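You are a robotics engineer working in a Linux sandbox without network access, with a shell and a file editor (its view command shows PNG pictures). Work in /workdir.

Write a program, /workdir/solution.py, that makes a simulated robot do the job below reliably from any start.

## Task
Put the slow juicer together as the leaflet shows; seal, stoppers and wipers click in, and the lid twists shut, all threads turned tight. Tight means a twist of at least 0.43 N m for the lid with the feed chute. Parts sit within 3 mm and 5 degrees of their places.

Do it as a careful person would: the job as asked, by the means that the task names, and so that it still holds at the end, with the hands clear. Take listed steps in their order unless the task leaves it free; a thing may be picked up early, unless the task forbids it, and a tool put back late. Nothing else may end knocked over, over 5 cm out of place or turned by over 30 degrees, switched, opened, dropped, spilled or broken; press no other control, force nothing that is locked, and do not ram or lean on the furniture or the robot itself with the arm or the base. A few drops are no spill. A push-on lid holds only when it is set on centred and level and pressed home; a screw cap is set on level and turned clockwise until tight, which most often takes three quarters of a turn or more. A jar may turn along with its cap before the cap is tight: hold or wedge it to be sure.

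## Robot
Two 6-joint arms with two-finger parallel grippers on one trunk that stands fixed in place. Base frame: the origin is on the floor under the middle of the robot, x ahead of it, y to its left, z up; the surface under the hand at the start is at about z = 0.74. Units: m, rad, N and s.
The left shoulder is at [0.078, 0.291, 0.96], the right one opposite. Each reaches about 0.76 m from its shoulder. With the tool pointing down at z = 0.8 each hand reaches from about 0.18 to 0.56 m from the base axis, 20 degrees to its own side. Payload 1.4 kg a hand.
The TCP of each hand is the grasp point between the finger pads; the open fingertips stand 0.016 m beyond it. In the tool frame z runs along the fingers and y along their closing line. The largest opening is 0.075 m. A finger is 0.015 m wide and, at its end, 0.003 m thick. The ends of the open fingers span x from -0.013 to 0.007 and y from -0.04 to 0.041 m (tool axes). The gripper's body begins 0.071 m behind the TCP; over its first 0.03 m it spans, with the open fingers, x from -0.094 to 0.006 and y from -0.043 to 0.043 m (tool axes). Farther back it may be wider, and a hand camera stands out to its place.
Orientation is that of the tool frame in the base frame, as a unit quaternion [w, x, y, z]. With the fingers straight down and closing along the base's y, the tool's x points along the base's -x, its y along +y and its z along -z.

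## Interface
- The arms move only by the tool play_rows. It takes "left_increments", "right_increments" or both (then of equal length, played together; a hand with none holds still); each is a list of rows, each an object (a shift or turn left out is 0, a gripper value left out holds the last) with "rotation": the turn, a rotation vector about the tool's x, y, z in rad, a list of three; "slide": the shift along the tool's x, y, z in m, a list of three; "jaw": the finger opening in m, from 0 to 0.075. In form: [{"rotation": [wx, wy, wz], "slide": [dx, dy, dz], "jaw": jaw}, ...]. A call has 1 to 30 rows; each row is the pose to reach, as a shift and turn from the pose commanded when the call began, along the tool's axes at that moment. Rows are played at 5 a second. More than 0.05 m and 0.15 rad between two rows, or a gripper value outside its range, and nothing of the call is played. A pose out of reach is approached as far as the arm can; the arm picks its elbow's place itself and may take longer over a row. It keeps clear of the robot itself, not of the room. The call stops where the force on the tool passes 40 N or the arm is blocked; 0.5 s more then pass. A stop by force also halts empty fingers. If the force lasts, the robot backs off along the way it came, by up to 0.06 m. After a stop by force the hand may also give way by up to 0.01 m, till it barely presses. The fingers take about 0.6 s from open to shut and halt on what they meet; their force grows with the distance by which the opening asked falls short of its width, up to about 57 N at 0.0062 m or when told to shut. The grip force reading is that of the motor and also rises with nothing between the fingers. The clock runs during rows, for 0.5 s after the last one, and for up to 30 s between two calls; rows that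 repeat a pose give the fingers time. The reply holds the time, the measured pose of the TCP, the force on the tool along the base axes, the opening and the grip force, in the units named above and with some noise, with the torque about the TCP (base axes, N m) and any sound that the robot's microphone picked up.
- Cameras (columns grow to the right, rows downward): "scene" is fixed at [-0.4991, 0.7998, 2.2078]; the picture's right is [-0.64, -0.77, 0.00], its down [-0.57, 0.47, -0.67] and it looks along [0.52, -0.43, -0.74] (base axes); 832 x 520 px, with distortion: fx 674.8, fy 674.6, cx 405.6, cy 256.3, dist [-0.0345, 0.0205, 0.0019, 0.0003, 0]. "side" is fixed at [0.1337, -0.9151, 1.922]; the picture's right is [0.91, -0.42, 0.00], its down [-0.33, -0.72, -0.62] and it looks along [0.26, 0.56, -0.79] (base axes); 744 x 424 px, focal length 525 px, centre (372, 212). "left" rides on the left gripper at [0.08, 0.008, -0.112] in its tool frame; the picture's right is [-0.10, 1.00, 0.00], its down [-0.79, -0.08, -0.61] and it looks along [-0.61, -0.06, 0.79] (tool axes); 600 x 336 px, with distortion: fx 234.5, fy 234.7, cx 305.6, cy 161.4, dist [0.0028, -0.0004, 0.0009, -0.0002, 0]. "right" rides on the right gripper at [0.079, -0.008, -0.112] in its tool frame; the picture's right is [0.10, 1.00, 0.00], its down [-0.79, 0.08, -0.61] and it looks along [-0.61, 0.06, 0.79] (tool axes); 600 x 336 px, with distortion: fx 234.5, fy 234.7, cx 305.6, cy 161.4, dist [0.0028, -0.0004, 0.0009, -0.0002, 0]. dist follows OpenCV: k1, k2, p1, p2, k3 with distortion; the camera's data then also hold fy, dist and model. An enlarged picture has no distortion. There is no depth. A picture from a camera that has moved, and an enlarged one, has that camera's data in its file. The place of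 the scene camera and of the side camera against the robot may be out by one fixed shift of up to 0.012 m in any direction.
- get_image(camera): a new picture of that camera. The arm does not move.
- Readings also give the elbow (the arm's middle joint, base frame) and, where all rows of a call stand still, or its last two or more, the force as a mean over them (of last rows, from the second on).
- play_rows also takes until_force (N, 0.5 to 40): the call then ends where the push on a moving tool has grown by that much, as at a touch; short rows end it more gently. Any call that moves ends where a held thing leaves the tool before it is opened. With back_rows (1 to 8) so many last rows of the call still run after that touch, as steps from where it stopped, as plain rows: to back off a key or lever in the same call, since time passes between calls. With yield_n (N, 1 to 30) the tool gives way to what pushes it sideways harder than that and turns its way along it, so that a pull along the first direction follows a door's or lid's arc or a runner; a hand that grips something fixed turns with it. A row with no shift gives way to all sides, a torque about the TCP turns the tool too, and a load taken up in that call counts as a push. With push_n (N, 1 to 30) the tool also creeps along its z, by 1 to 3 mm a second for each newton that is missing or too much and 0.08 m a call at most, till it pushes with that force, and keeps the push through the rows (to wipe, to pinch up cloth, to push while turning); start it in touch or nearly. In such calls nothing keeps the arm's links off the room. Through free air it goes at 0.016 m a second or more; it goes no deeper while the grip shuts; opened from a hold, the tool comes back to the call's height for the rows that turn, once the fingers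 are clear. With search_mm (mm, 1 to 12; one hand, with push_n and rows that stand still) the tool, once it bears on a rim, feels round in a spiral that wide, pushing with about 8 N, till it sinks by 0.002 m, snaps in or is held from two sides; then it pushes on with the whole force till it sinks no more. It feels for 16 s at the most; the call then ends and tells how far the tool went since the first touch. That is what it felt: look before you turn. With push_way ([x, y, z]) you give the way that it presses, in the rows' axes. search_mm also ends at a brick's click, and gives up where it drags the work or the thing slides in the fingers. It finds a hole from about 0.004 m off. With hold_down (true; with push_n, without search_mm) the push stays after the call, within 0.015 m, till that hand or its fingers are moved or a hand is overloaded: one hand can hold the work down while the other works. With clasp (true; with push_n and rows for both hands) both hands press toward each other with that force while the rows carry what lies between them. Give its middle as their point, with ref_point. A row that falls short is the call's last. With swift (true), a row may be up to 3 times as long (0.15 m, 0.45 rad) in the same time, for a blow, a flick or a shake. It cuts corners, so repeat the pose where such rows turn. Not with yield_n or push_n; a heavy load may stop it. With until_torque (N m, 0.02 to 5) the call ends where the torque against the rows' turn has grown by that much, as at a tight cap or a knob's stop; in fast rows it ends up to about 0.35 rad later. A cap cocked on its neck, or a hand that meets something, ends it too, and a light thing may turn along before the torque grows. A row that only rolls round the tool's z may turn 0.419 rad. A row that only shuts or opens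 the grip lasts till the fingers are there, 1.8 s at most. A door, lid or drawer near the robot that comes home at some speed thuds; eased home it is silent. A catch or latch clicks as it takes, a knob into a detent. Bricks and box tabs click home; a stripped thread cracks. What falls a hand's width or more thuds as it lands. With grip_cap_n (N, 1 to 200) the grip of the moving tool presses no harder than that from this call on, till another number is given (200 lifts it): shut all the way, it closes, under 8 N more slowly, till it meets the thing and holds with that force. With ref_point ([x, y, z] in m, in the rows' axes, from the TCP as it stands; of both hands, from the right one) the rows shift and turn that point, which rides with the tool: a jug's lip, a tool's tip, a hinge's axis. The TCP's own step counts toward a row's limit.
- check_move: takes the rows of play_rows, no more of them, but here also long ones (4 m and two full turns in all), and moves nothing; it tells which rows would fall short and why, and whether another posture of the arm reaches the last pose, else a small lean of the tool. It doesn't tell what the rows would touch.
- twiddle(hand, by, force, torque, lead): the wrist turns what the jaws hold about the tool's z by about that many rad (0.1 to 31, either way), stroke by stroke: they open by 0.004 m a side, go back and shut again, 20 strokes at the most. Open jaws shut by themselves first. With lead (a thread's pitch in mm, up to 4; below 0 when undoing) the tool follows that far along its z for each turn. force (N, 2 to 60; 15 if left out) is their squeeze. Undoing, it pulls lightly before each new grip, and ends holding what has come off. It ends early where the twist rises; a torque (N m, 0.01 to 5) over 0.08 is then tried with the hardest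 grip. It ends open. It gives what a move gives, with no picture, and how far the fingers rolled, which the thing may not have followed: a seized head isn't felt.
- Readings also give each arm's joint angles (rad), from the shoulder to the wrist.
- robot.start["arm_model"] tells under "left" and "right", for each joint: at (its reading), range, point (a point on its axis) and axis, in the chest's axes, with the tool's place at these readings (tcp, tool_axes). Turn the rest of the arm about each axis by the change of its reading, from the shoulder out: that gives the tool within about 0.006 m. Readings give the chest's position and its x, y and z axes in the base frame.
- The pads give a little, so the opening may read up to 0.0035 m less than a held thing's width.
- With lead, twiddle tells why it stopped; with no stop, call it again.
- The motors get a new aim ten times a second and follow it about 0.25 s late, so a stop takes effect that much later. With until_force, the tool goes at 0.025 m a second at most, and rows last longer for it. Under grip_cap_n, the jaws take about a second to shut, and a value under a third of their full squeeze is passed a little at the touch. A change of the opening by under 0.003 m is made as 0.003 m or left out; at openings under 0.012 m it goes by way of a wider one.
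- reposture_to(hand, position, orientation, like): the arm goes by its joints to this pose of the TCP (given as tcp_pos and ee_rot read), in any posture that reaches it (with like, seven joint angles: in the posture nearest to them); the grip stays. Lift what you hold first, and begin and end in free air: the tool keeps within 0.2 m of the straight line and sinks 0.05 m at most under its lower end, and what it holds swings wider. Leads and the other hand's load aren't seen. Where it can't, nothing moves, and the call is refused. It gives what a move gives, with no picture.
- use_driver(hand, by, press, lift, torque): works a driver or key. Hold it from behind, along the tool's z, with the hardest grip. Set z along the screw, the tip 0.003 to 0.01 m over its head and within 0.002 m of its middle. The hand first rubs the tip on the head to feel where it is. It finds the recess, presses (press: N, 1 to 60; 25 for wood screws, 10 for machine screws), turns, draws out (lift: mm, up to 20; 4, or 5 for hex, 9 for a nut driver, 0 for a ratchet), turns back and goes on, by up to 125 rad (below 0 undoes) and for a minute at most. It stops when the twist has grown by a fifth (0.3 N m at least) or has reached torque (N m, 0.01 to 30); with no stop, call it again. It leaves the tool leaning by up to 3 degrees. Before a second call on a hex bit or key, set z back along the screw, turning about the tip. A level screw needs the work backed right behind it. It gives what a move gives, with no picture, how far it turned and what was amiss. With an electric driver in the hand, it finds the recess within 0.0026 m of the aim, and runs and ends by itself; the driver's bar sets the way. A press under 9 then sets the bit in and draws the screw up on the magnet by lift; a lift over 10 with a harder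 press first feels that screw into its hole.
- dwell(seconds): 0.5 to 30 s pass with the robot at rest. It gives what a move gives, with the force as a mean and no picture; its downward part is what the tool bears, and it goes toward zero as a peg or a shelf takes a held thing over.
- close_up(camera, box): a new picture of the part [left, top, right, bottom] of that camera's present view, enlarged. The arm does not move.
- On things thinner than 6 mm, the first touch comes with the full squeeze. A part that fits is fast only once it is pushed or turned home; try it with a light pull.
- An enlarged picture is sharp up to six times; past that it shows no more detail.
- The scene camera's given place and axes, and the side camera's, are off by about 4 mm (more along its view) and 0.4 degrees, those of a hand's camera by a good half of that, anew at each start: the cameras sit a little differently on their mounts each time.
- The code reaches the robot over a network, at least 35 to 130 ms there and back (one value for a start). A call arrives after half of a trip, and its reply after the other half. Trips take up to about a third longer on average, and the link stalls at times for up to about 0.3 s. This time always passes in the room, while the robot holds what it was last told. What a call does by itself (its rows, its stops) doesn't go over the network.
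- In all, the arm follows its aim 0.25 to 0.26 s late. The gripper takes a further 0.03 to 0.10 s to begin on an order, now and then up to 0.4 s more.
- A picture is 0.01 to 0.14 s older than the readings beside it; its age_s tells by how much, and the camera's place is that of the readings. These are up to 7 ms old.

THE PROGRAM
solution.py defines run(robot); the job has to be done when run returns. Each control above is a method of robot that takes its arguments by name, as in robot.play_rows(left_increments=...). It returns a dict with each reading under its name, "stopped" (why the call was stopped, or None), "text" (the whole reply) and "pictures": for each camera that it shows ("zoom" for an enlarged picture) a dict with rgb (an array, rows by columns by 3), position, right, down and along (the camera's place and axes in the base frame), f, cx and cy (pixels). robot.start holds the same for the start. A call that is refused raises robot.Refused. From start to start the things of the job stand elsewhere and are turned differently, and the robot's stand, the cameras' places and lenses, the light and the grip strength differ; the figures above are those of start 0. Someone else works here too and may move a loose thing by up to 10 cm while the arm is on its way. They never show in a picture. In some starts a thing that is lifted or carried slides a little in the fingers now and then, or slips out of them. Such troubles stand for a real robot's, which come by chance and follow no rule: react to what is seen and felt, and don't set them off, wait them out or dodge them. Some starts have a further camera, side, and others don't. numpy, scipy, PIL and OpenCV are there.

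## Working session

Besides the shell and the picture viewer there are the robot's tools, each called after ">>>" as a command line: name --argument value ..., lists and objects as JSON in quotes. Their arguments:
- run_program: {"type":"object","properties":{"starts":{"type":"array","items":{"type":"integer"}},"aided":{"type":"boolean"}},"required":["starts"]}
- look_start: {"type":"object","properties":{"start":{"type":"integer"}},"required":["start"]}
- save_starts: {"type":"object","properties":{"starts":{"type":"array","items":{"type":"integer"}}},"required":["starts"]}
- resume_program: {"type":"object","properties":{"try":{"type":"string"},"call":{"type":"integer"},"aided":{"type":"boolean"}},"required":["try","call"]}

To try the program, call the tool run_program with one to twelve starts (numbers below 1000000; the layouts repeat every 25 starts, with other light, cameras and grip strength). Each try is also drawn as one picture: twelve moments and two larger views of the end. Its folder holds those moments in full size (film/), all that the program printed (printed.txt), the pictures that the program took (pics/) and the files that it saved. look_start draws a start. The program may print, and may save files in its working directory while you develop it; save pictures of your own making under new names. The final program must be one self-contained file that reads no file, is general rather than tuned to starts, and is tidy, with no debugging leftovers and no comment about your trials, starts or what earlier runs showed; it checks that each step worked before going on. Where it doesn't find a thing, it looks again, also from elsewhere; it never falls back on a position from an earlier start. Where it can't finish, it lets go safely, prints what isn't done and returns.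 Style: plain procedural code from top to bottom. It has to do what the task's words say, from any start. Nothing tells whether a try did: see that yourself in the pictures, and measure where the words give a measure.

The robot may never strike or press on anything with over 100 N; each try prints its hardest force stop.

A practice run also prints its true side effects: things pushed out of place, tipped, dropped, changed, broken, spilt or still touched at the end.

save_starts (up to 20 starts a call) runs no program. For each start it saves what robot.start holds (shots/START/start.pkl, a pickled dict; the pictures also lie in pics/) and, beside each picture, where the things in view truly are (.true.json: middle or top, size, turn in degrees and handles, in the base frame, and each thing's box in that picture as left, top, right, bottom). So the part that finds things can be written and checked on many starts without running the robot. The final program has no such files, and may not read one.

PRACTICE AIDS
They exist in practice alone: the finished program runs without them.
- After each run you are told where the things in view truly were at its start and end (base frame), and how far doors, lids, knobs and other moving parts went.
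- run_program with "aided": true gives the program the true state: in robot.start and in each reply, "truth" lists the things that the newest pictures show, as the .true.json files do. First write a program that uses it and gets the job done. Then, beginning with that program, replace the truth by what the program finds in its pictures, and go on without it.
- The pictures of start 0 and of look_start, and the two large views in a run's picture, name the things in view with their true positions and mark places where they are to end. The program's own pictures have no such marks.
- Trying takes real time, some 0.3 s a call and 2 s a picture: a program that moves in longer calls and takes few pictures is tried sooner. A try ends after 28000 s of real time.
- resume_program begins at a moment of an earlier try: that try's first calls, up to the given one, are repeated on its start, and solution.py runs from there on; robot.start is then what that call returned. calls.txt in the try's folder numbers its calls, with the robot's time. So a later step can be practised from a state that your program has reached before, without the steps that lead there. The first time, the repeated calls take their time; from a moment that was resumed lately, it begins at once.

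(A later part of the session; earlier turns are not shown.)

```bash
cd /workdir && ls && wc -l src/*.py dev/*.py
```

```text
__pycache__
build.sh
ck
dev
lg.sh
mont.py
old
ov.py
pics
runs
shots
solution.py
src
start0
tools_truth.py
v
    92 src/00_head.py
   161 src/10_solids.py
    63 src/20_parts.py
    94 src/25_robot.py
   167 src/30_state.py
   217 src/35_fit.py
   210 src/40_plan.py
   159 src/45_move.py
   137 src/50_look.py
    55 src/60_hold.py
   125 src/65_base.py
    54 dev/align.py
    19 dev/armfit.py
    32 dev/armfit2.py
    16 dev/e1.py
    46 dev/e2.py
    17 dev/e3.py
    29 dev/e_survey.py
    44 dev/env.py
    10 dev/env2.py
    71 dev/harness.py
    25 dev/kp.py
   146 dev/lib0.py
     4 dev/m1.py
    34 dev/m2.py
    14 dev/m3.py
    50 dev/mock.py
    53 dev/params.py
    17 dev/prof.py
    23 dev/reach.py
    53 dev/shape.py
    35 dev/shape2.py
    14 dev/showv.py
    14 dev/t_base.py
    23 dev/t_fit.py
    19 dev/t_probe.py
    23 dev/t_probe2.py
    16 dev/top.py
    15 dev/top2.py
  2396 total
```

```bash
cd /workdir && cat src/00_head.py src/10_solids.py src/20_parts.py
```

```text
"""Put the slow juicer together as its leaflet shows.

Every part has a small solid model. Its pose is found by fitting the model's edges to enlarged
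pictures, and is measured again before each grip, in the grip, and after each step.
"""
import itertools

import cv2
import numpy as np
from scipy.spatial import ConvexHull
from scipy.spatial.transform import Rotation

MM = 1e-3
DEG = np.pi / 180
X, Y, Z = np.eye(3)
TABLE = 0.74
MAT = 0.7477


# ---------------------------------------------------------------- poses

def turn(vector):
    return cv2.Rodrigues(np.asarray(vector, float))[0]


def turn_of(matrix):
    return Rotation.from_matrix(matrix[:3, :3]).as_rotvec()


def pose(rotation=None, position=None):
    m = np.eye(4)
    if rotation is not None:
        m[:3, :3] = rotation
    if position is not None:
        m[:3, 3] = position
    return m


def inverse(m):
    return pose(m[:3, :3].T, -m[:3, :3].T @ m[:3, 3])


def apply(m, points):
    return np.asarray(points) @ m[:3, :3].T + m[:3, 3]


def shifted(m, shift):
    return pose(m[:3, :3], m[:3, 3] + shift)


def turned(m, vector, pivot):
    r = turn(vector)
    return pose(r @ m[:3, :3], pivot + r @ (m[:3, 3] - pivot))


def norm(v):
    return np.linalg.norm(v, axis=-1)


def unit(v):
    return v / (norm(v)[..., None] + 1e-12)


def wrap(angle, period=2 * np.pi):
    return (angle + period / 2) % period - period / 2


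def heading(v):
    return np.arctan2(v[1], v[0])


def flat(angle):
    return np.array([np.cos(angle), np.sin(angle), 0.0])


def angle_between(a, b):
    return np.arctan2(norm(np.cross(a, b)), a @ b)


def swing(a, b):
    """The shortest turn, as a vector, that brings direction a to direction b."""
    return unit(np.cross(a, b)) * angle_between(a, b)


def between(a, b, share):
    return pose(turn(share * turn_of(b[:3, :3] @ a[:3, :3].T)) @ a[:3, :3],
                a[:3, 3] + share * (b[:3, 3] - a[:3, 3]))


def standing(position, yaw=0.0):
    return pose(turn(yaw * Z), position)


# ---------------------------------------------------------------- solid models (sizes in mm)

def lathe(*corners, at=(0, 0)):
    """A solid of revolution. Corners are (radius, height, mark), up the outside and down the inside.

    Mark 1: the corner shows as a line; 0: only where it is the outline; -1: never.
    """
    c = np.array(corners, float)
    return {'rz': c[:, :2] * MM, 'mark': c[:, 2], 'at': np.array([*at, 0.0]) * MM}


def convex(corners, mark=0):
    """The convex solid round some corners, with its faces' planes and its edges."""
    corners = np.array(list(corners), float) * MM
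    hull = ConvexHull(corners)
    planes = hull.equations
    edges = [(*corners[np.delete(hull.simplices[i], k)], planes[i, :3], planes[j, :3])
             for (i, k), j in np.ndenumerate(hull.neighbors) if i < j and planes[i, :3] @ planes[j, :3] < 0.97]
    return {'planes': np.unique(planes.round(7), axis=0), 'edges': edges, 'faces': corners[hull.simplices],
            'mark': mark}


def block(x, y, z, mark=0):
    return convex(itertools.product(x, y, z), mark)


def ring_points(solid, radius, height, angles):
    radial = np.stack([np.cos(angles), np.sin(angles), 0 * angles], 1)
    return solid['at'] + radial * np.reshape(radius, (-1, 1)) + np.reshape(height, (-1, 1)) * Z, radial


def face_normals(solid):
    step = np.roll(solid['rz'], -1, 0) - solid['rz']
    return unit(np.stack([step[:, 1], -step[:, 0]], 1))


def creases(solid, spacing):
    """Points on a solid's corners: place, direction, the two faces' normals and the mark."""
    out = []
    if 'rz' in solid:
        normals = face_normals(solid)
        for k, (radius, height) in enumerate(solid['rz']):
            if radius > 0 and solid['mark'][k] >= 0:
                count = max(20, int(2 * np.pi * radius / spacing))
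                points, radial = ring_points(solid, radius, np.full(count, height),
                                             np.arange(count) * 2 * np.pi / count)
                faces = [radial * n[0] + Z * n[1] for n in (normals[k - 1], normals[k])]
                out.append(np.c_[points, np.cross(Z, radial), faces[0], faces[1], np.full(count, solid['mark'][k])])
    elif solid['mark'] >= 0:
        for a, b, one, other in solid['edges']:
            count = max(2, int(norm(b - a) / spacing))
            points = a + (np.arange(count)[:, None] + 0.7) / (count + 0.4) * (b - a)
            out.append(np.c_[points, np.tile([*unit(b - a), *one, *other, solid['mark']], (count, 1))])
    return out


def model(solids, spacing, clear=False, **more):
    part = dict(solids=solids, spacing=spacing * MM, clear=clear, **more)
    part['creases'] = np.vstack([c for s in solids for c in creases(s, part['spacing'])])
    part['skin'] = np.vstack([skin(s, max(part['spacing'] * 2, 4 * MM)) for s in solids])
    low, high = part['skin'].min(0), part['skin'].max(0)
    part['middle'] = np.array([0, 0, (low[2] + high[2]) / 2])
    part['radius'] = norm(part['skin'] - part['middle']).max()
    part['box'] = (high + low) / 2, (high - low) / 2
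    return part


def skin(solid, spacing):
    """Points spread over a solid's surface."""
    out = []
    if 'rz' not in solid:
        for face in solid['faces']:
            count = int(norm(face - np.roll(face, 1, 0)).max() / spacing * 1.5) + 1
            out += [np.array([i, j, count - i - j]) @ face / count
                    for i in range(count + 1) for j in range(count + 1 - i)]
        points = np.vstack([solid['faces'].reshape(-1, 3), out])
        return points[np.unique((points / spacing).round(), axis=0, return_index=True)[1]]
    for a, b in zip(solid['rz'], np.roll(solid['rz'], -1, 0)):
        for radius, height in np.linspace(a, b, int(norm(b - a) / spacing) + 1, endpoint=False):
            count = int(2 * np.pi * radius / spacing) + 1
            out.append(ring_points(solid, radius, np.full(count, height), np.arange(count) * 2 * np.pi / count)[0])
    return np.vstack(out)


def outline(part, eye):
    """The edges that a camera at eye could see: points, their directions and the ways out of the solid."""
    c = part['creases']
    view = eye - c[:, :3]
    front = [(c[:, k:k + 3] * view).sum(1) > 0 for k in (6, 9)]
    marked = (c[:, 12] > 0) & (front[0] | front[1] | part['clear'])
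    c = c[(front[0] != front[1]) | marked]
    out = [np.c_[c[:, :6], unit(c[:, 6:9] + c[:, 9:12])]]
    for solid in part['solids']:
        if 'rz' not in solid:
            continue
        e = eye - solid['at']
        for a, b, n in zip(solid['rz'], np.roll(solid['rz'], -1, 0), face_normals(solid)):
            if n[0] < 0.2 or norm(b - a) < 2.5 * MM:
                continue
            cosine = (a[0] + (b[0] - a[0]) * (e[2] - a[1]) / (b[1] - a[1])) / (np.hypot(e[0], e[1]) + 1e-9)
            if abs(cosine) < 0.95:
                count = max(2, int(norm(b - a) / part['spacing']))
                rz = np.tile(a + (np.arange(count)[:, None] + 0.5) / count * (b - a), (2, 1))
                angles = heading(e) + np.repeat([-1, 1], count) * np.arccos(cosine)
                points, radial = ring_points(solid, rz[:, 0], rz[:, 1], angles)
                out.append(np.c_[points, Z * n[0] - radial * n[1], radial * n[0] + Z * n[1]])
    out = np.vstack(out)
    return out[:, :3], out[:, 3:6], out[:, 6:]


def hides(part, points, eye, margin=0.0):
    """Which of the points the part hides from the eye; flat faces count as standing out by margin."""
    hidden = np.zeros(len(points), bool)
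    ray = eye - points
    share = np.clip(((part['middle'] - points) * ray).sum(1) / (ray * ray).sum(1), 0, 1)
    near = np.flatnonzero(norm(points + share[:, None] * ray - part['middle']) < part['radius'] + margin)
    if not len(near):
        return hidden
    d = ray[near] + 1e-12
    for solid in part['solids']:
        if 'rz' not in solid:
            rate = d @ solid['planes'][:, :3].T
            t = (margin - points[near] @ solid['planes'][:, :3].T - solid['planes'][:, 3]) / rate
            hidden[near] |= np.where(rate < 0, t, 0).max(1).clip(0) < np.where(rate > 0, t, 1).min(1).clip(max=1)
            continue
        p = points[near] - solid['at']
        a = solid['rz']
        dr, dz = (np.roll(a, -1, 0) - a).T
        dz = np.where(np.abs(dz) < 1e-6, 1e-6, dz)
        t0, t1 = (a[:, 1] - p[:, 2:]) / d[:, 2:], dz / d[:, 2:]
        dd, pd = (d[:, :2] ** 2).sum(1)[:, None], (p[:, :2] * d[:, :2]).sum(1)[:, None]
        qa = dd * t1 ** 2 - dr ** 2 + 1e-20
        qb = (dd * t0 + pd) * t1 - a[:, 0] * dr
        qc = (p[:, :2] ** 2).sum(1)[:, None] + (2 * pd + dd * t0) * t0 - a[:, 0] ** 2
        square = qb * qb - qa * qc
        for sign in (-1, 1):
            along = (sign * np.sqrt(np.maximum(square, 0)) - qb) / qa
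            t = t0 + along * t1
            hidden[near] |= ((square > 0) & (along >= 0) & (along <= 1) & (t > 0) & (t < 1)).any(1)
    return hidden


def distance(part, points):
    """How far the points lie outside the part (below 0: inside)."""
    best = np.full(len(points), np.inf)
    for solid in part['solids']:
        if 'rz' in solid:
            p = points - solid['at']
            a = solid['rz']
            dr, dz = (np.roll(a, -1, 0) - a).T
            r, z = np.hypot(p[:, 0], p[:, 1])[:, None] - a[:, 0], p[:, 2:] - a[:, 1]
            share = np.clip((r * dr + z * dz) / (dr * dr + dz * dz), 0, 1)
            gap = np.sqrt(((r - share * dr) ** 2 + (z - share * dz) ** 2).min(1))
            crossings = ((z < 0) != (z < dz)) & (r < dr * z / (dz + 1e-12))
            gap[crossings.sum(1) % 2 == 1] *= -1
        else:
            gap = (points @ solid['planes'][:, :3].T + solid['planes'][:, 3]).max(1)
        best = np.minimum(best, gap)
    return best

# ---------------------------------------------------------------- the juicer's parts

def tube(outer, inner, low, high, marks=(1, 1, 1, 1), at=(0, 0)):
    return lathe(*zip((outer, outer, inner, inner), (low, high, high, low), marks), at=at)


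def plug(stem, head, step, height, bore=0):
    return lathe((bore, 0, 0), (stem - 1, 0, 0), (stem, 1, 0), (stem, step, -1), (head, step, 0),
                 (head, height - 1.3, 0), (head - 1.3, height, 0), (bore, height, 1))


def can(height, mark):
    return lathe((0, 0, 0), (37.9, 0, mark), (37.9, height, 1), (35.4, height, 1), (35.4, 3, -1), (0, 3, 0))


RIM = (-1, 1, 1, -1)
WIPER = [block((-2.2, 2.2), (-5.8, 5.8), (0, 54))]
PARTS = {
    'base': model([
        block((-174.6, 174.6), (-69.8, 69.8), (0, 9.8)),
        lathe((0, 9, 0), (66.5, 9, -1), (66.5, 10.4, 1), (61.9, 141, -1), (62, 141.1, 1), (62, 151.1, 1),
              (57.6, 151.1, 1), (57.6, 141, -1), (5.4, 141, -1), (5.4, 173, 0), (3.5, 175, 0), (0, 175, 0)),
        tube(44.2, 40.6, 9, 13, RIM, (128, 0)), tube(44.2, 40.6, 9, 13, RIM, (-128, 0)),
        tube(10.5, 6.5, 9, 40, RIM, (76, -52)),
        block((6.8, 12.6), (66.3, 75.8), (141, 167)), block((-6.8, -12.6), (66.3, 75.8), (141, 167)),
        block((-12.6, 12.6), (66.3, 75.8), (102, 141)),
        convex((12 * np.cos(a), y, 66.4 + 12 * np.sin(a)) for a in np.arange(12) * np.pi / 6 for y in (-67.2, -64)),
    ], 4),
    'brush': model([lathe((0, 0, 0), (4.9, 0, 0), (5.9, 1, 0), (5.9, 88, -1), (0, 88, 0)),
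                    block((-4, 3), (-5.6, 5.6), (88, 124.5)), block((3, 14), (-5, 5), (92, 123), -1)], 2.5),
    'cup': model([can(104.7, 0)], 3),
    'beaker': model([can(94.6, 1)], 3, clear=True),
    'sieve': model([lathe((0, 0, 0), (26.5, 0, 0), (33, 19.9, -1), (41, 19.9, 1), (41, 28.8, 1), (30.9, 28.8, 1),
                          (30.9, 19.9, 1), (24.8, 2.8, 1), (0, 2.8, 0))], 3),
    'drum': model([
        lathe((16.9, 0, 1), (57, 0, -1), (57, 10.3, -1), (64, 10.3, 0), (64, 76, 1), (60, 76, 1), (60, 15, 1),
              (16.9, 15, 1)),
        block((-6, 6), (64, 76), (12.3, 49.7)),
        block((64, 120), (-13, 13), (15, 31)), block((-64, -120), (-10.5, 10.5), (15, 31)),
        tube(13, 10.3, 31, 45, RIM, (94.5, 0)), tube(10.5, 8, 31, 45, RIM, (-94.5, 0)),
    ], 3.5, clear=True),
    'seal': model([plug(16.4, 21, 14.8, 25, 7)], 2),
    'juice stopper': model([plug(7.5, 12.45, 12, 25.7)], 1.5),
    'pulp stopper': model([plug(9.7, 14.8, 12, 25.7)], 1.5),
    'frame': model([tube(59, 38.9, 0, 5), tube(50.4, 48.3, 40, 45, (0, 0, 0, 0))] + [
        solid for s in (-1, 1) for solid in (
            block((48.6 * s, 58 * s), (-9.5, 9.5), (5, 42.3), 1),
            block((50.6 * s, 55.9 * s), (-6.3, 6.3), (42.3, 42.4)),
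            block((-4.9, 4.9), (48.6 * s, 51.9 * s), (5, 40)))], 3),
    'wiper 1': model(WIPER, 1.5),
    'wiper 2': model(WIPER, 1.5),
    'strainer': model([lathe((37, 0, 0), (47, 50, -1), (47.4, 50, 1), (47.4, 58, 1), (43.4, 58, 1), (43.4, 50, 1),
                             (35.1, 5, 1), (22.1, 5, 0), (22.1, 0, 0))], 3),
    'auger': model([lathe((0, 0, 0), (30.2, 0, 0), (29.8, 27.3, 1), (18, 32.3, -1), (7.8, 33.8, 1), (7.8, 48, 0),
                          (6, 50, 1), (0, 50, 0))], 2),
    'lid': model([lathe((68, 0, 0), (68, 15.5, 1), (22.4, 15.5, -1), (22.4, 75, 1), (19.3, 75, 1), (19.3, 12, -1),
                        (64.5, 12, -1), (64.5, 0, -1))], 3.5, clear=True),
    'funnel': model([lathe((27.1, 0, 0), (27.1, 14, -1), (46.5, 36, 1), (42.9, 36, 1), (24.5, 15, 1), (18.9, 15, 1),
                           (18.9, 12, 0), (23.3, 12, -1), (23.3, 0, 0))], 3),
    'pusher': model([lathe((0, 0, 0), (16.5, 0, 0), (18, 1.5, 0), (18, 61.8, -1), (23.5, 61.8, 0), (23.5, 65.7, 1),
                           (9, 65.7, -1), (9, 82.3, -1), (10.9, 82.3, 0), (13.9, 85.3, 0), (13.9, 95, 0),
                           (10.9, 98, 0), (0, 98, 0))], 2.5),
}
```

```bash
cd /workdir && cat src/25_robot.py src/30_state.py src/35_fit.py
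```

```text
# ---------------------------------------------------------------- the robot's arms and hands

HANDS = ('left', 'right')
SIDE = {'left': 1, 'right': -1}
UPPER_ARM = np.array([0, 0, 0.264])
FOREARM = np.array([-0.06, 0, 0.245])
WRIST = np.array([0, 0, 0.0739])
GRIPPER = np.array([0.044, 0, 0.1664])
LOWEST = np.array([-2.5, -1.536, 0.55, -1.536, -1.536, -2.06])
HIGHEST = np.array([2.5, 2.06, 3.054, 1.536, 1.536, 2.06])
AXES = (Z, Y, Y, Y, X, Z)
WIDEST = 0.075


def finger(side):
    cuts = [(13.8, -5.8, -0.3, 2.7), (-12.9, -30.6, 0.8, 7.3), (-34, -46.4, 1.7, 15.9),
            (-53, -92, 2.5, 23.6), (-68, -92, 2.5, 23.6)]
    part = model([convex((x, side * y, z) for z, back, *faces in pair for x in (back, 6.3) for y in faces)
                  for pair in zip(cuts, cuts[1:])], 2)
    c = part['creases']
    part['creases'] = c[((abs(c[:, 5]) > 0.5) | (c[:, 2] > 0.005)) & (c[:, 2] > -0.052) & (c[:, 0] > -0.04)]
    return part


FINGERS = {1: finger(1), -1: finger(-1)}
PALM = model([block((-94, 6), (-43, 43), (-90, -66)), block((-92, -14), (-30, 30), (-200, -90))], 4)
LENS = model([convex([(x, y, z) for y in (-22, 22) for x, z in ((70, -119), (89, -104), (104, -124), (85, -139))]),
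              block((-14, 85), (-12, 12), (-138, -124))], 4)
LINK = model([block((-40, 40), (-42, 42), (-35, 290))], 15)
TRUNK = model([block((-80, 155), (-425, 425), (700, 865))]
              + [lathe((0, 860, 0), (radius, 860, 0), (radius, top, 0), (0, top, 0), at=at)
                 for radius, top, at in ((45, 2200, (-40, 0)), (52, 1000, (60, 300)), (52, 1000, (60, -300)))], 50)


def shoulder(hand):
    return np.array([0.06, 0.3 * SIDE[hand], 0.96])


def links(hand, q):
    """The frames of the arm's six joints, each after its own turn, and of the tool."""
    frames = [pose(None, shoulder(hand))]
    for offset, axis, angle in zip((0 * X, 0.02 * X, UPPER_ARM, FOREARM, WRIST, 0 * X, GRIPPER), (*AXES, Z), (*q, 0)):
        frames.append(frames[-1] @ pose(turn(axis * angle), offset))
    return frames[1:]


def jacobian(hand, q):
    *frames, tool = links(hand, q)
    axes = np.array([f[:3, :3] @ axis for f, axis in zip(frames, AXES)])
    return np.c_[np.cross(axes, tool[:3, 3] - np.array(frames)[:, :3, 3]), axes].T


def joints(hand, tools):
    """The joint angles for a tool pose, or for a stack of them."""
    r = tools[..., :3, :3]
    centre = tools[..., :3, 3] - r @ GRIPPER - shoulder(hand)
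    q1 = np.arctan2(centre[..., 1], centre[..., 0])
    c, s = np.cos(q1)[..., None], np.sin(q1)[..., None]
    out, across = c * r[..., 0, :] + s * r[..., 1, :], c * r[..., 1, :] - s * r[..., 0, :]
    pitch = np.arctan2(out[..., 2], r[..., 2, 2]) % (2 * np.pi)
    u = norm(centre[..., :2]) - 0.02 - WRIST[2] * np.sin(pitch)
    v = centre[..., 2] - WRIST[2] * np.cos(pitch)
    a, b = norm(UPPER_ARM), norm(FOREARM)
    cosine = (u * u + v * v - a * a - b * b) / (2 * a * b)
    bend = np.arccos(np.clip(cosine, -1, 1))
    q2 = np.arctan2(u, v) - np.arctan2(b * np.sin(bend), a + b * np.cos(bend))
    q3 = bend + np.arctan2(-FOREARM[0], FOREARM[2])
    return np.stack([q1, q2, q3, pitch - q2 - q3, -np.arcsin(np.clip(across[..., 2], -1, 1)),
                     np.arctan2(across[..., 0], across[..., 1])], -1)


def slack(q):
    """How far joint angles stay within their limits."""
    return np.minimum(q - LOWEST, HIGHEST - q).min(-1)


def read_pose(reply, hand):
    w, *xyz = reply[hand + '_ee_rot']
    return pose(Rotation.from_quat([*xyz, w]).as_matrix(), reply[hand + '_tcp_pos'])


def camera_pose(picture):
    axes = np.array([picture['right'], picture['down'], picture['along']]).T
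    return pose(Rotation.from_matrix(axes).as_matrix(), picture['position'])


def hand_solids(tool, opening):
    return [(PALM, tool)] + [(FINGERS[side], tool @ pose(None, side * opening / 2 * Y)) for side in (1, -1)]


def arm_solids(hand, q):
    frames = links(hand, q)
    return [(LINK, frames[1]), (LINK, frames[2] @ pose(turn(-0.08 * Y), -0.035 * X)),
            (LINK, frames[3] @ np.diag([1, 1, 0.3, 1]))]

# ---------------------------------------------------------------- where things are, and how sure that is

PLACE = {}    # name -> pose, in the frame of its parent
PARENT = {}   # name -> what it rides on; absent for what stands in the room
ARMS = {hand + ' arm': hand for hand in HANDS}
SIZES = dict.fromkeys([*PARTS, 'scene', 'side', *HANDS, *(hand + ' camera' for hand in HANDS)], 6) | dict.fromkeys(ARMS, 11)
SLOT = {name: np.arange(end - size, end) for (name, size), end in zip(SIZES.items(), np.cumsum(list(SIZES.values())))}
DOUBT = np.zeros((sum(SIZES.values()),) * 2)   # the joint covariance of all poses, each along its own axes
OFFSETS = {hand: np.zeros(11) for hand in HANDS}   # errors of the six joints, and of the arm's place and lean
ANGLES = {}


def chain(name):
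    return [name] + (chain(PARENT[name]) if name in PARENT else [])


def where(name):
    return where(PARENT[name]) @ PLACE[name] if name in PARENT else PLACE[name]


def put(name, m):
    PLACE[name] = inverse(where(PARENT[name])) @ m if name in PARENT else m


def pivot(name):
    return PARTS[name]['middle'] if name in PARTS else np.zeros(3)


def middle(name):
    return apply(where(name), pivot(name))


def sag(q):
    """How far the arm's weight bends each joint beyond its reading."""
    pitch, none = q[..., 1:4].sum(-1), 0 * q[..., 0]
    return DEG * np.stack([none, 0.2 * np.sin(q[..., 1]), none, 0.55 * np.sin(pitch),
                           0.47 * np.cos(pitch) * np.sin(q[..., 4]), none], -1)


def footing(hand, offsets):
    return shifted(turned(np.eye(4), [*offsets[9:], 0], shoulder(hand)), offsets[6:9])


def arm_pose(hand, q, error=0.0):
    offsets = OFFSETS[hand] + error
    return footing(hand, offsets) @ links(hand, q + offsets[:6] + sag(q))[-1]


def tool_at(hand, q):
    """Where the hand truly is at these readings."""
    return arm_pose(hand, q) @ PLACE[hand]


def angles_for(hand, tools):
    """The readings at which the hand truly has a pose, or each of a stack of them."""
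    q = joints(hand, inverse(footing(hand, OFFSETS[hand])) @ tools @ inverse(PLACE[hand])) - OFFSETS[hand][:6]
    return q - sag(q)


def freedoms(name):
    """How a thing's errors shift and turn it along its own axes."""
    if name not in ARMS:
        return np.eye(6)
    hand = ARMS[name]
    both = np.kron(np.eye(2), PLACE[name][:3, :3].T)
    leans = np.c_[np.cross([X, Y], PLACE[name][:3, 3] - shoulder(hand)), [X, Y]].T
    return both @ np.c_[jacobian(hand, ANGLES[hand] + OFFSETS[hand][:6]), np.eye(6, 3), leans]


def nudged(name, m, error):
    if name in ARMS:
        return arm_pose(ARMS[name], ANGLES[ARMS[name]], error)
    r = turn(error[3:])
    return m @ pose(r, error[:3] + pivot(name) - r @ pivot(name))


def spread(shift, angle, axes=np.eye(3)):
    """A covariance from a shift in mm and an angle in degrees (one or three each, along the given axes)."""
    both = np.kron(np.eye(2), axes)
    return both @ np.diag(np.r_[np.ones(3) * shift * MM, np.ones(3) * angle * DEG] ** 2) @ both.T


def loosen(name, shift, angle, frame=None):
    """Grow a thing's uncertainty, along the axes of the room or of a frame."""
    axes = where(name)[:3, :3].T @ (np.eye(3) if frame is None else frame[:3, :3])
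    DOUBT[np.ix_(SLOT[name], SLOT[name])] += spread(shift, angle, axes)


def forget(name, keep=0.0):
    DOUBT[SLOT[name]] *= keep
    DOUBT[:, SLOT[name]] *= keep


def assume(name, m, shift, angle):
    """Take a thing to be at pose m, whatever was known of it."""
    put(name, m)
    forget(name)
    loosen(name, shift, angle)


def slopes_of(nodes, name, base, points, pulls):
    """How far the errors of the nodes move points of one thing along pulls, as seen from another."""
    columns = []
    for node in nodes:
        axes = where(node)[:3, :3]
        sign = (node in chain(name)) - (base is not None and node in chain(base))
        columns.append(sign * np.c_[pulls @ axes, np.cross(points - middle(node), pulls) @ axes] @ freedoms(node))
    return np.hstack(columns)


def slots(nodes):
    return np.concatenate([SLOT[node] for node in nodes])


def nodes_of(*names):
    return list(dict.fromkeys(node for name in names if name for node in chain(name)))


def attach(name, parent):
    """Let a thing ride on another, or on none, from where it is now."""
    nodes = nodes_of(name, parent)
    m, centre = where(name), middle(name)
    axes = m[:3, :3].T
    moves = slopes_of(nodes, name, parent, np.tile(centre, (3, 1)), axes)
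    turns = slopes_of(nodes, name, parent, centre + axes[[1, 2, 0]], axes[[2, 0, 1]]) - moves[[2, 0, 1]]
    change = np.eye(len(DOUBT))
    change[np.ix_(SLOT[name], slots(nodes))] = np.vstack([moves, turns])
    DOUBT[:] = change @ DOUBT @ change.T
    PARENT.pop(name, None)
    if parent:
        PARENT[name] = parent
    put(name, m)


def doubt_of(name, base, directions, point=None):
    """The covariance of a thing's place along some directions, as seen from another thing."""
    nodes = nodes_of(name, base)
    at = middle(name) if point is None else point
    slopes = slopes_of(nodes, name, base, np.tile(at, (len(directions), 1)), np.array(directions))
    return slopes @ DOUBT[np.ix_(slots(nodes), slots(nodes))] @ slopes.T


def track(hand, q):
    """Follow an arm's reading. What its model leaves unexplained fades as it moves."""
    arm = hand + ' arm'
    old, new = PLACE.get(arm, np.eye(4)), arm_pose(hand, q)
    way = norm(new[:3, 3] - old[:3, 3]) + 0.15 * norm(turn_of(new @ inverse(old)))
    ANGLES[hand], PLACE[arm] = q, new
    keep = np.exp(-way / 0.25)
    PLACE[hand] = between(np.eye(4), PLACE[hand], keep)
    forget(hand, keep)
    fresh = np.sqrt(1 - keep ** 2)
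    loosen(hand, 1.0 * fresh, 0.35 * fresh)


def accept(nodes, normal, right):
    """Take over a measurement, given as normal equations: it also corrects all that is tied to the nodes."""
    chosen = slots(nodes)
    gain = DOUBT[:, chosen] @ np.linalg.inv(np.eye(len(chosen)) + normal @ DOUBT[np.ix_(chosen, chosen)])
    errors = gain @ right
    DOUBT[:] -= gain @ normal @ DOUBT[chosen]
    DOUBT[:] = (DOUBT + DOUBT.T) / 2
    for name in PLACE:
        PLACE[name] = nudged(name, PLACE[name], errors[SLOT[name]])
    for arm, hand in ARMS.items():
        OFFSETS[hand] += errors[SLOT[arm]]

# ---------------------------------------------------------------- fitting models to pictures

OPEN_HAND = dict(FINGERS[1], solids=[], clear=True, middle=np.zeros(3), creases=np.vstack(
    [FINGERS[side]['creases'] + np.eye(13)[1] * side * WIDEST / 2 for side in (1, -1)]))
MODELS = PARTS | dict.fromkeys(HANDS, dict(OPEN_HAND, clear=False))
OPENING = dict.fromkeys(HANDS, WIDEST)
DICE = np.random.default_rng(0)


def robot_in_view(camera):
    """The robot's solids that may hide things from a camera: each with the camera's pose in it, and a margin."""
    solids = [(TRUNK, np.eye(4), 0.0)] if camera not in PARENT else []
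    for hand in HANDS:
        own = PARENT.get(camera) == hand
        solids += [(part, m, (1 if own else 2.5) * MM) for part, m in hand_solids(where(hand), OPENING[hand])]
        if not own:
            solids += [(part, m, 5 * MM) for part, m in [(LENS, where(hand))] + arm_solids(hand, ANGLES[hand])]
    return [(part, inverse(m) @ where(camera), margin) for part, m, margin in solids]


def blank_shot(picture, camera):
    return {'camera': camera, 'f': picture['f'], 'centre': np.array([picture['cx'], picture['cy']]),
            'size': np.array(picture['rgb'].shape[1::-1]), 'robot': robot_in_view(camera)}


def make_shot(picture, camera):
    """An undistorted picture in brightness and two colour channels, with its level of grain."""
    mix = np.array([[0.45, 0.65, 0.35], [0.8, -0.8, 0.0], [0.35, 0.35, -0.7]], np.float32)
    image = cv2.GaussianBlur(cv2.transform(picture['rgb'].astype(np.float32), mix), (0, 0), 0.9)
    grain = np.percentile(norm(image[2::3, ::3] - image[:-2:3, ::3]), 35) / 2
    return dict(blank_shot(picture, camera), rgb=picture['rgb'], image=image, grain=grain, fields={})


def project(shot, points):
    p = apply(inverse(where(shot['camera'])), points)
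    return shot['centre'] + shot['f'] * p[..., :2] / np.maximum(p[..., 2:], 1e-3), p[..., 2]


def scale_at(shot, name):
    return shot['f'] / max(project(shot, middle(name))[1], 0.07)


def behind_robot(shot, points):
    local = apply(inverse(where(shot['camera'])), points)
    hidden = np.zeros(len(points), bool)
    for solid, camera, margin in shot['robot']:
        hidden[~hidden] = hides(solid, apply(camera, local[~hidden]), camera[:3, 3], margin)
    return hidden


def edge_points(shot, name, others=True, framed=True):
    """The part's edge points that the picture should show: in its frame, as pixels, and the pixels' normals."""
    part, m, eye = MODELS[name], where(name), where(shot['camera'])[:3, 3]
    local_eye = apply(inverse(m), eye)
    points, along, outward = outline(part, local_eye)
    pixels, depth = project(shot, apply(m, points))
    keep = depth > 0.02
    if framed:
        keep &= (pixels > 4).all(1) & (pixels < shot['size'] - 5).all(1)
    if not part['clear']:
        keep[keep] = ~hides(part, (points + 0.4 * MM * outward)[keep], local_eye)
    if others and name in PARTS:
        lifted = apply(m, points + 0.6 * MM * outward + 1.5 * MM * unit(local_eye - points))
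        for other in PLACE:
            if other != name and other in PARTS and not PARTS[other]['clear'] and keep.any():
                back = inverse(where(other))
                keep[keep] = ~hides(PARTS[other], apply(back, lifted[keep]), apply(back, eye))
        keep[keep] = ~behind_robot(shot, apply(m, points[keep]))
    points, pixels = points[keep], pixels[keep]
    tangent = unit(project(shot, apply(m, points + 0.1 * MM * along[keep]))[0] - pixels)
    return points, pixels, tangent[:, ::-1] * [1, -1]


def edges_across(shot, pixels, normals, reach):
    """The strongest edges within reach along each normal: their offsets and strengths (0 to 1)."""
    offsets = np.arange(-reach - 2, reach + 3, dtype=np.float32)
    line = pixels[:, None] + offsets[:, None] * normals[:, None]
    colour = 0
    for aside in (-3, -1.5, 0, 1.5, 3):
        at = (line + aside * normals[:, None, ::-1] * [1, -1]).astype(np.float32)
        colour = colour + cv2.remap(shot['image'], at, None, cv2.INTER_LINEAR, borderMode=cv2.BORDER_REPLICATE)
    slope = norm(colour[:, 2:] - colour[:, :-2]).astype(np.float32) / 10
    before, here, after = slope[:, :-2], slope[:, 1:-1], slope[:, 2:]
    floor = 1.3 * shot['grain'] + 0.25
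    strength = here ** 2 / (here ** 2 + floor ** 2 * 2) * np.sqrt(here / (here + 5 * floor))
    strength *= np.minimum(1, 1.6 * here / (cv2.dilate(slope, np.ones((1, 9), np.uint8))[:, 1:-1] + 1e-6))
    strength *= (here > before) & (here >= after)
    exact = offsets[2:-2] + np.clip(0.5 * (after - before) / (2 * here - before - after + 1e-6), -0.5, 0.5)
    best = np.argsort(-strength, 1)[:, :6]
    return np.take_along_axis(exact, best, 1), np.take_along_axis(strength, best, 1)


def scan(shot, name, reach):
    """Gather the picture's edges near the model's."""
    points, pixels, normals = edge_points(shot, name)
    if len(points) < 6:
        return None
    scale = scale_at(shot, name)
    offsets, strengths = edges_across(shot, pixels, normals, int(np.clip(reach * scale, 5, 45)))
    return dict(shot=shot, name=name, points=points, pixels=pixels, normals=normals, scale=scale,
                offsets=offsets, strengths=strengths)


def match(s, width):
    """Soft choice among the edges near each model point: the miss in pixels, its weight, and the support."""
    world = apply(where(s['name']), s['points'])
    gap = s['offsets'] - ((project(s['shot'], world)[0] - s['pixels']) * s['normals']).sum(1)[:, None]
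    likely = s['strengths'] * np.exp(-0.5 * gap ** 2 / max((width * s['scale']) ** 2, 0.64 + (0.2 * MM * s['scale']) ** 2))
    total = likely.sum(1)
    return world, (likely * gap).sum(1) / (total + 1e-9), total / (total + 0.2), likely.max(1)


def pixel_slopes(nodes, shot, name, world, normals):
    """How the errors of the nodes move the pixels of a thing's points along their normals."""
    camera = where(shot['camera'])
    p = apply(inverse(camera), world)
    pulls = np.c_[normals, -(normals * p[:, :2]).sum(1) / p[:, 2]] * shot['f'] / p[:, 2:]
    return slopes_of(nodes, name, shot['camera'], world, pulls @ camera[:3, :3].T)


def edge_field(shot, shrink):
    """The picture's edges, made smaller, as cosine and sine of twice their direction."""
    if shrink not in shot['fields']:
        small = cv2.resize(shot['image'], None, fx=1 / shrink, fy=1 / shrink, interpolation=cv2.INTER_AREA)
        gx, gy = (cv2.Sobel(small, -1, *k, scale=1 / 8) for k in ((1, 0), (0, 1)))
        xx, yy, xy = (gx * gx).sum(2), (gy * gy).sum(2), (gx * gy).sum(2)
        power = xx + yy
        level = 0.7 * power + 0.3 * cv2.dilate(power, np.ones((5, 5), np.uint8)) + (1.2 + shot['grain']) ** 2
        shot['fields'][shrink] = cv2.GaussianBlur(np.dstack([xx - yy, 2 * xy]) / level[..., None], (0, 0), 0.8)
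    return shot['fields'][shrink]


def agreement(shot, at, normals, shrink):
    """How well each row of pixels lies on edges across the normals, in the picture made smaller."""
    nx, ny = normals.T.astype(np.float32)
    found = cv2.remap(edge_field(shot, shrink), (at + 0.5) / shrink - 0.5, None, cv2.INTER_LINEAR)
    return found.reshape(len(at), -1) @ np.stack([nx * nx - ny * ny, 2 * nx * ny], 1).ravel() / len(nx)


def search(shot, name, nodes, doubt):
    """Sample the ways in which the doubt can move a thing's outline, coarse to fine, for the one that suits best.

    Gives how the nodes' errors move the outline's points along their normals, and how far these have to move.
    """
    points, pixels, normals = edge_points(shot, name)
    pick = np.linspace(0, len(points) - 1, min(len(points), 150)).astype(int)
    world, pixels, normals = apply(where(name), points[pick]), pixels[pick], normals[pick]
    slopes = np.stack([pixel_slopes(nodes, shot, name, world, 0 * normals + axis) for axis in np.eye(2)], 1)
    values, vectors = np.linalg.eigh(doubt)
    modes, sizes, _ = np.linalg.svd(slopes.reshape(-1, len(doubt)) @ vectors * np.sqrt(values.clip(0)), False)
    modes, sizes = (modes * sizes).T[:6].astype(np.float32), sizes[:6] / np.sqrt(len(pick))
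    scale = scale_at(shot, name)
    finest = max(1.25, 0.4 * MM * scale)
    blur = max(finest, min(sizes[0] / 3, scale * MODELS[name]['radius'] / 8))
    samples = 1.4 * DICE.standard_normal((4000 if sizes[0] > 2 * finest else 800, 6), np.float32)
    while True:
        moves = (samples @ modes).reshape(len(samples), -1, 2)
        scores = agreement(shot, moves + pixels.astype(np.float32), normals, int(round(blur)))
        scores *= 1 - 0.008 * (samples ** 2).sum(1)
        if blur < 0.7 * finest:
            break
        steps = DICE.standard_normal((30, 40, 6)) * np.minimum(0.7, 0.7 * blur / (sizes + 1e-9))
        samples = (samples[np.argsort(-scores)[:40]] + steps).reshape(-1, 6).astype(np.float32)
        blur /= 1.5
    trust = np.clip(scores.max() / 0.12 - 1, 0, 1) / np.sqrt(len(pick) / 10) / (0.8 * MM * scale)
    return trust * np.einsum('nij,ni->nj', slopes, normals), trust * (moves[np.argmax(scores)] * normals).sum(1)


def fit(views):
    """The poses that lay the models' edges on those of the pictures; views are (shot, name) pairs.

    Nothing is changed. Gives the normal equations, the fitted poses, and each view's support (0 to 1).
    """
    nodes = nodes_of(*(node for shot, name in views for node in (name, shot['camera'])))
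    before = {node: PLACE[node] for node in nodes}
    prior = doubt = DOUBT[np.ix_(slots(nodes), slots(nodes))]
    errors, normal, right = np.zeros(len(prior)), np.zeros_like(prior), np.zeros(len(prior))

    def solve():
        after = prior @ np.linalg.inv(np.eye(len(prior)) + normal @ prior)
        for node, error in zip(nodes, np.split(after @ right, np.cumsum([SIZES[node] for node in nodes]))):
            PLACE[node] = nudged(node, before[node], error)
        return after @ right, after

    def width_of(shot, name):
        points, _, normals = edge_points(shot, name)
        if len(points) < 8:
            return 0.0
        slopes = pixel_slopes(nodes, shot, name, apply(where(name), points), normals)
        return np.sqrt((slopes @ doubt * slopes).sum(1).mean()) / scale_at(shot, name)

    for shot, name in views:
        if width_of(shot, name) > 0.5 * MM:
            slopes, moves = search(shot, name, nodes, doubt)
            normal += slopes.T @ slopes
            right += slopes.T @ (moves + slopes @ errors)
            errors, doubt = solve()
    widths = [np.clip(width_of(shot, name), 0.7 * MM, 2 * MM) for shot, name in views]
    for wide, narrow in ((1.0, 0.5), (0.35, 0.0)):
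        scans = [scan(shot, name, 3 * wide * width + MM) for (shot, name), width in zip(views, widths)]
        for share in np.linspace(wide, narrow, 3):
            normal, right = 0 * normal, 0 * right
            for s, width in zip(scans, widths):
                if s:
                    world, miss, weight, _ = match(s, share * width)
                    noise = (0.25 + ((0.2 * MM) ** 2 + (0.3 * share * width) ** 2) * s['scale'] ** 2) * max(1, len(miss) / 40)
                    slopes = pixel_slopes(nodes, s['shot'], s['name'], world, s['normals'])
                    weighted = slopes.T * weight / noise
                    normal += weighted @ slopes
                    right += weighted @ ((1.3 if share else 1) * miss + slopes @ errors)
            errors, doubt = solve()
    result = {'equations': (nodes, normal, right), 'where': {name: where(name) for _, name in views},
              'support': np.array([match(s, 0)[3].mean() if s else 0.0 for s in scans]),
              'count': np.array([len(s['points']) if s else 0 for s in scans])}
    PLACE.update(before)
    return result
```

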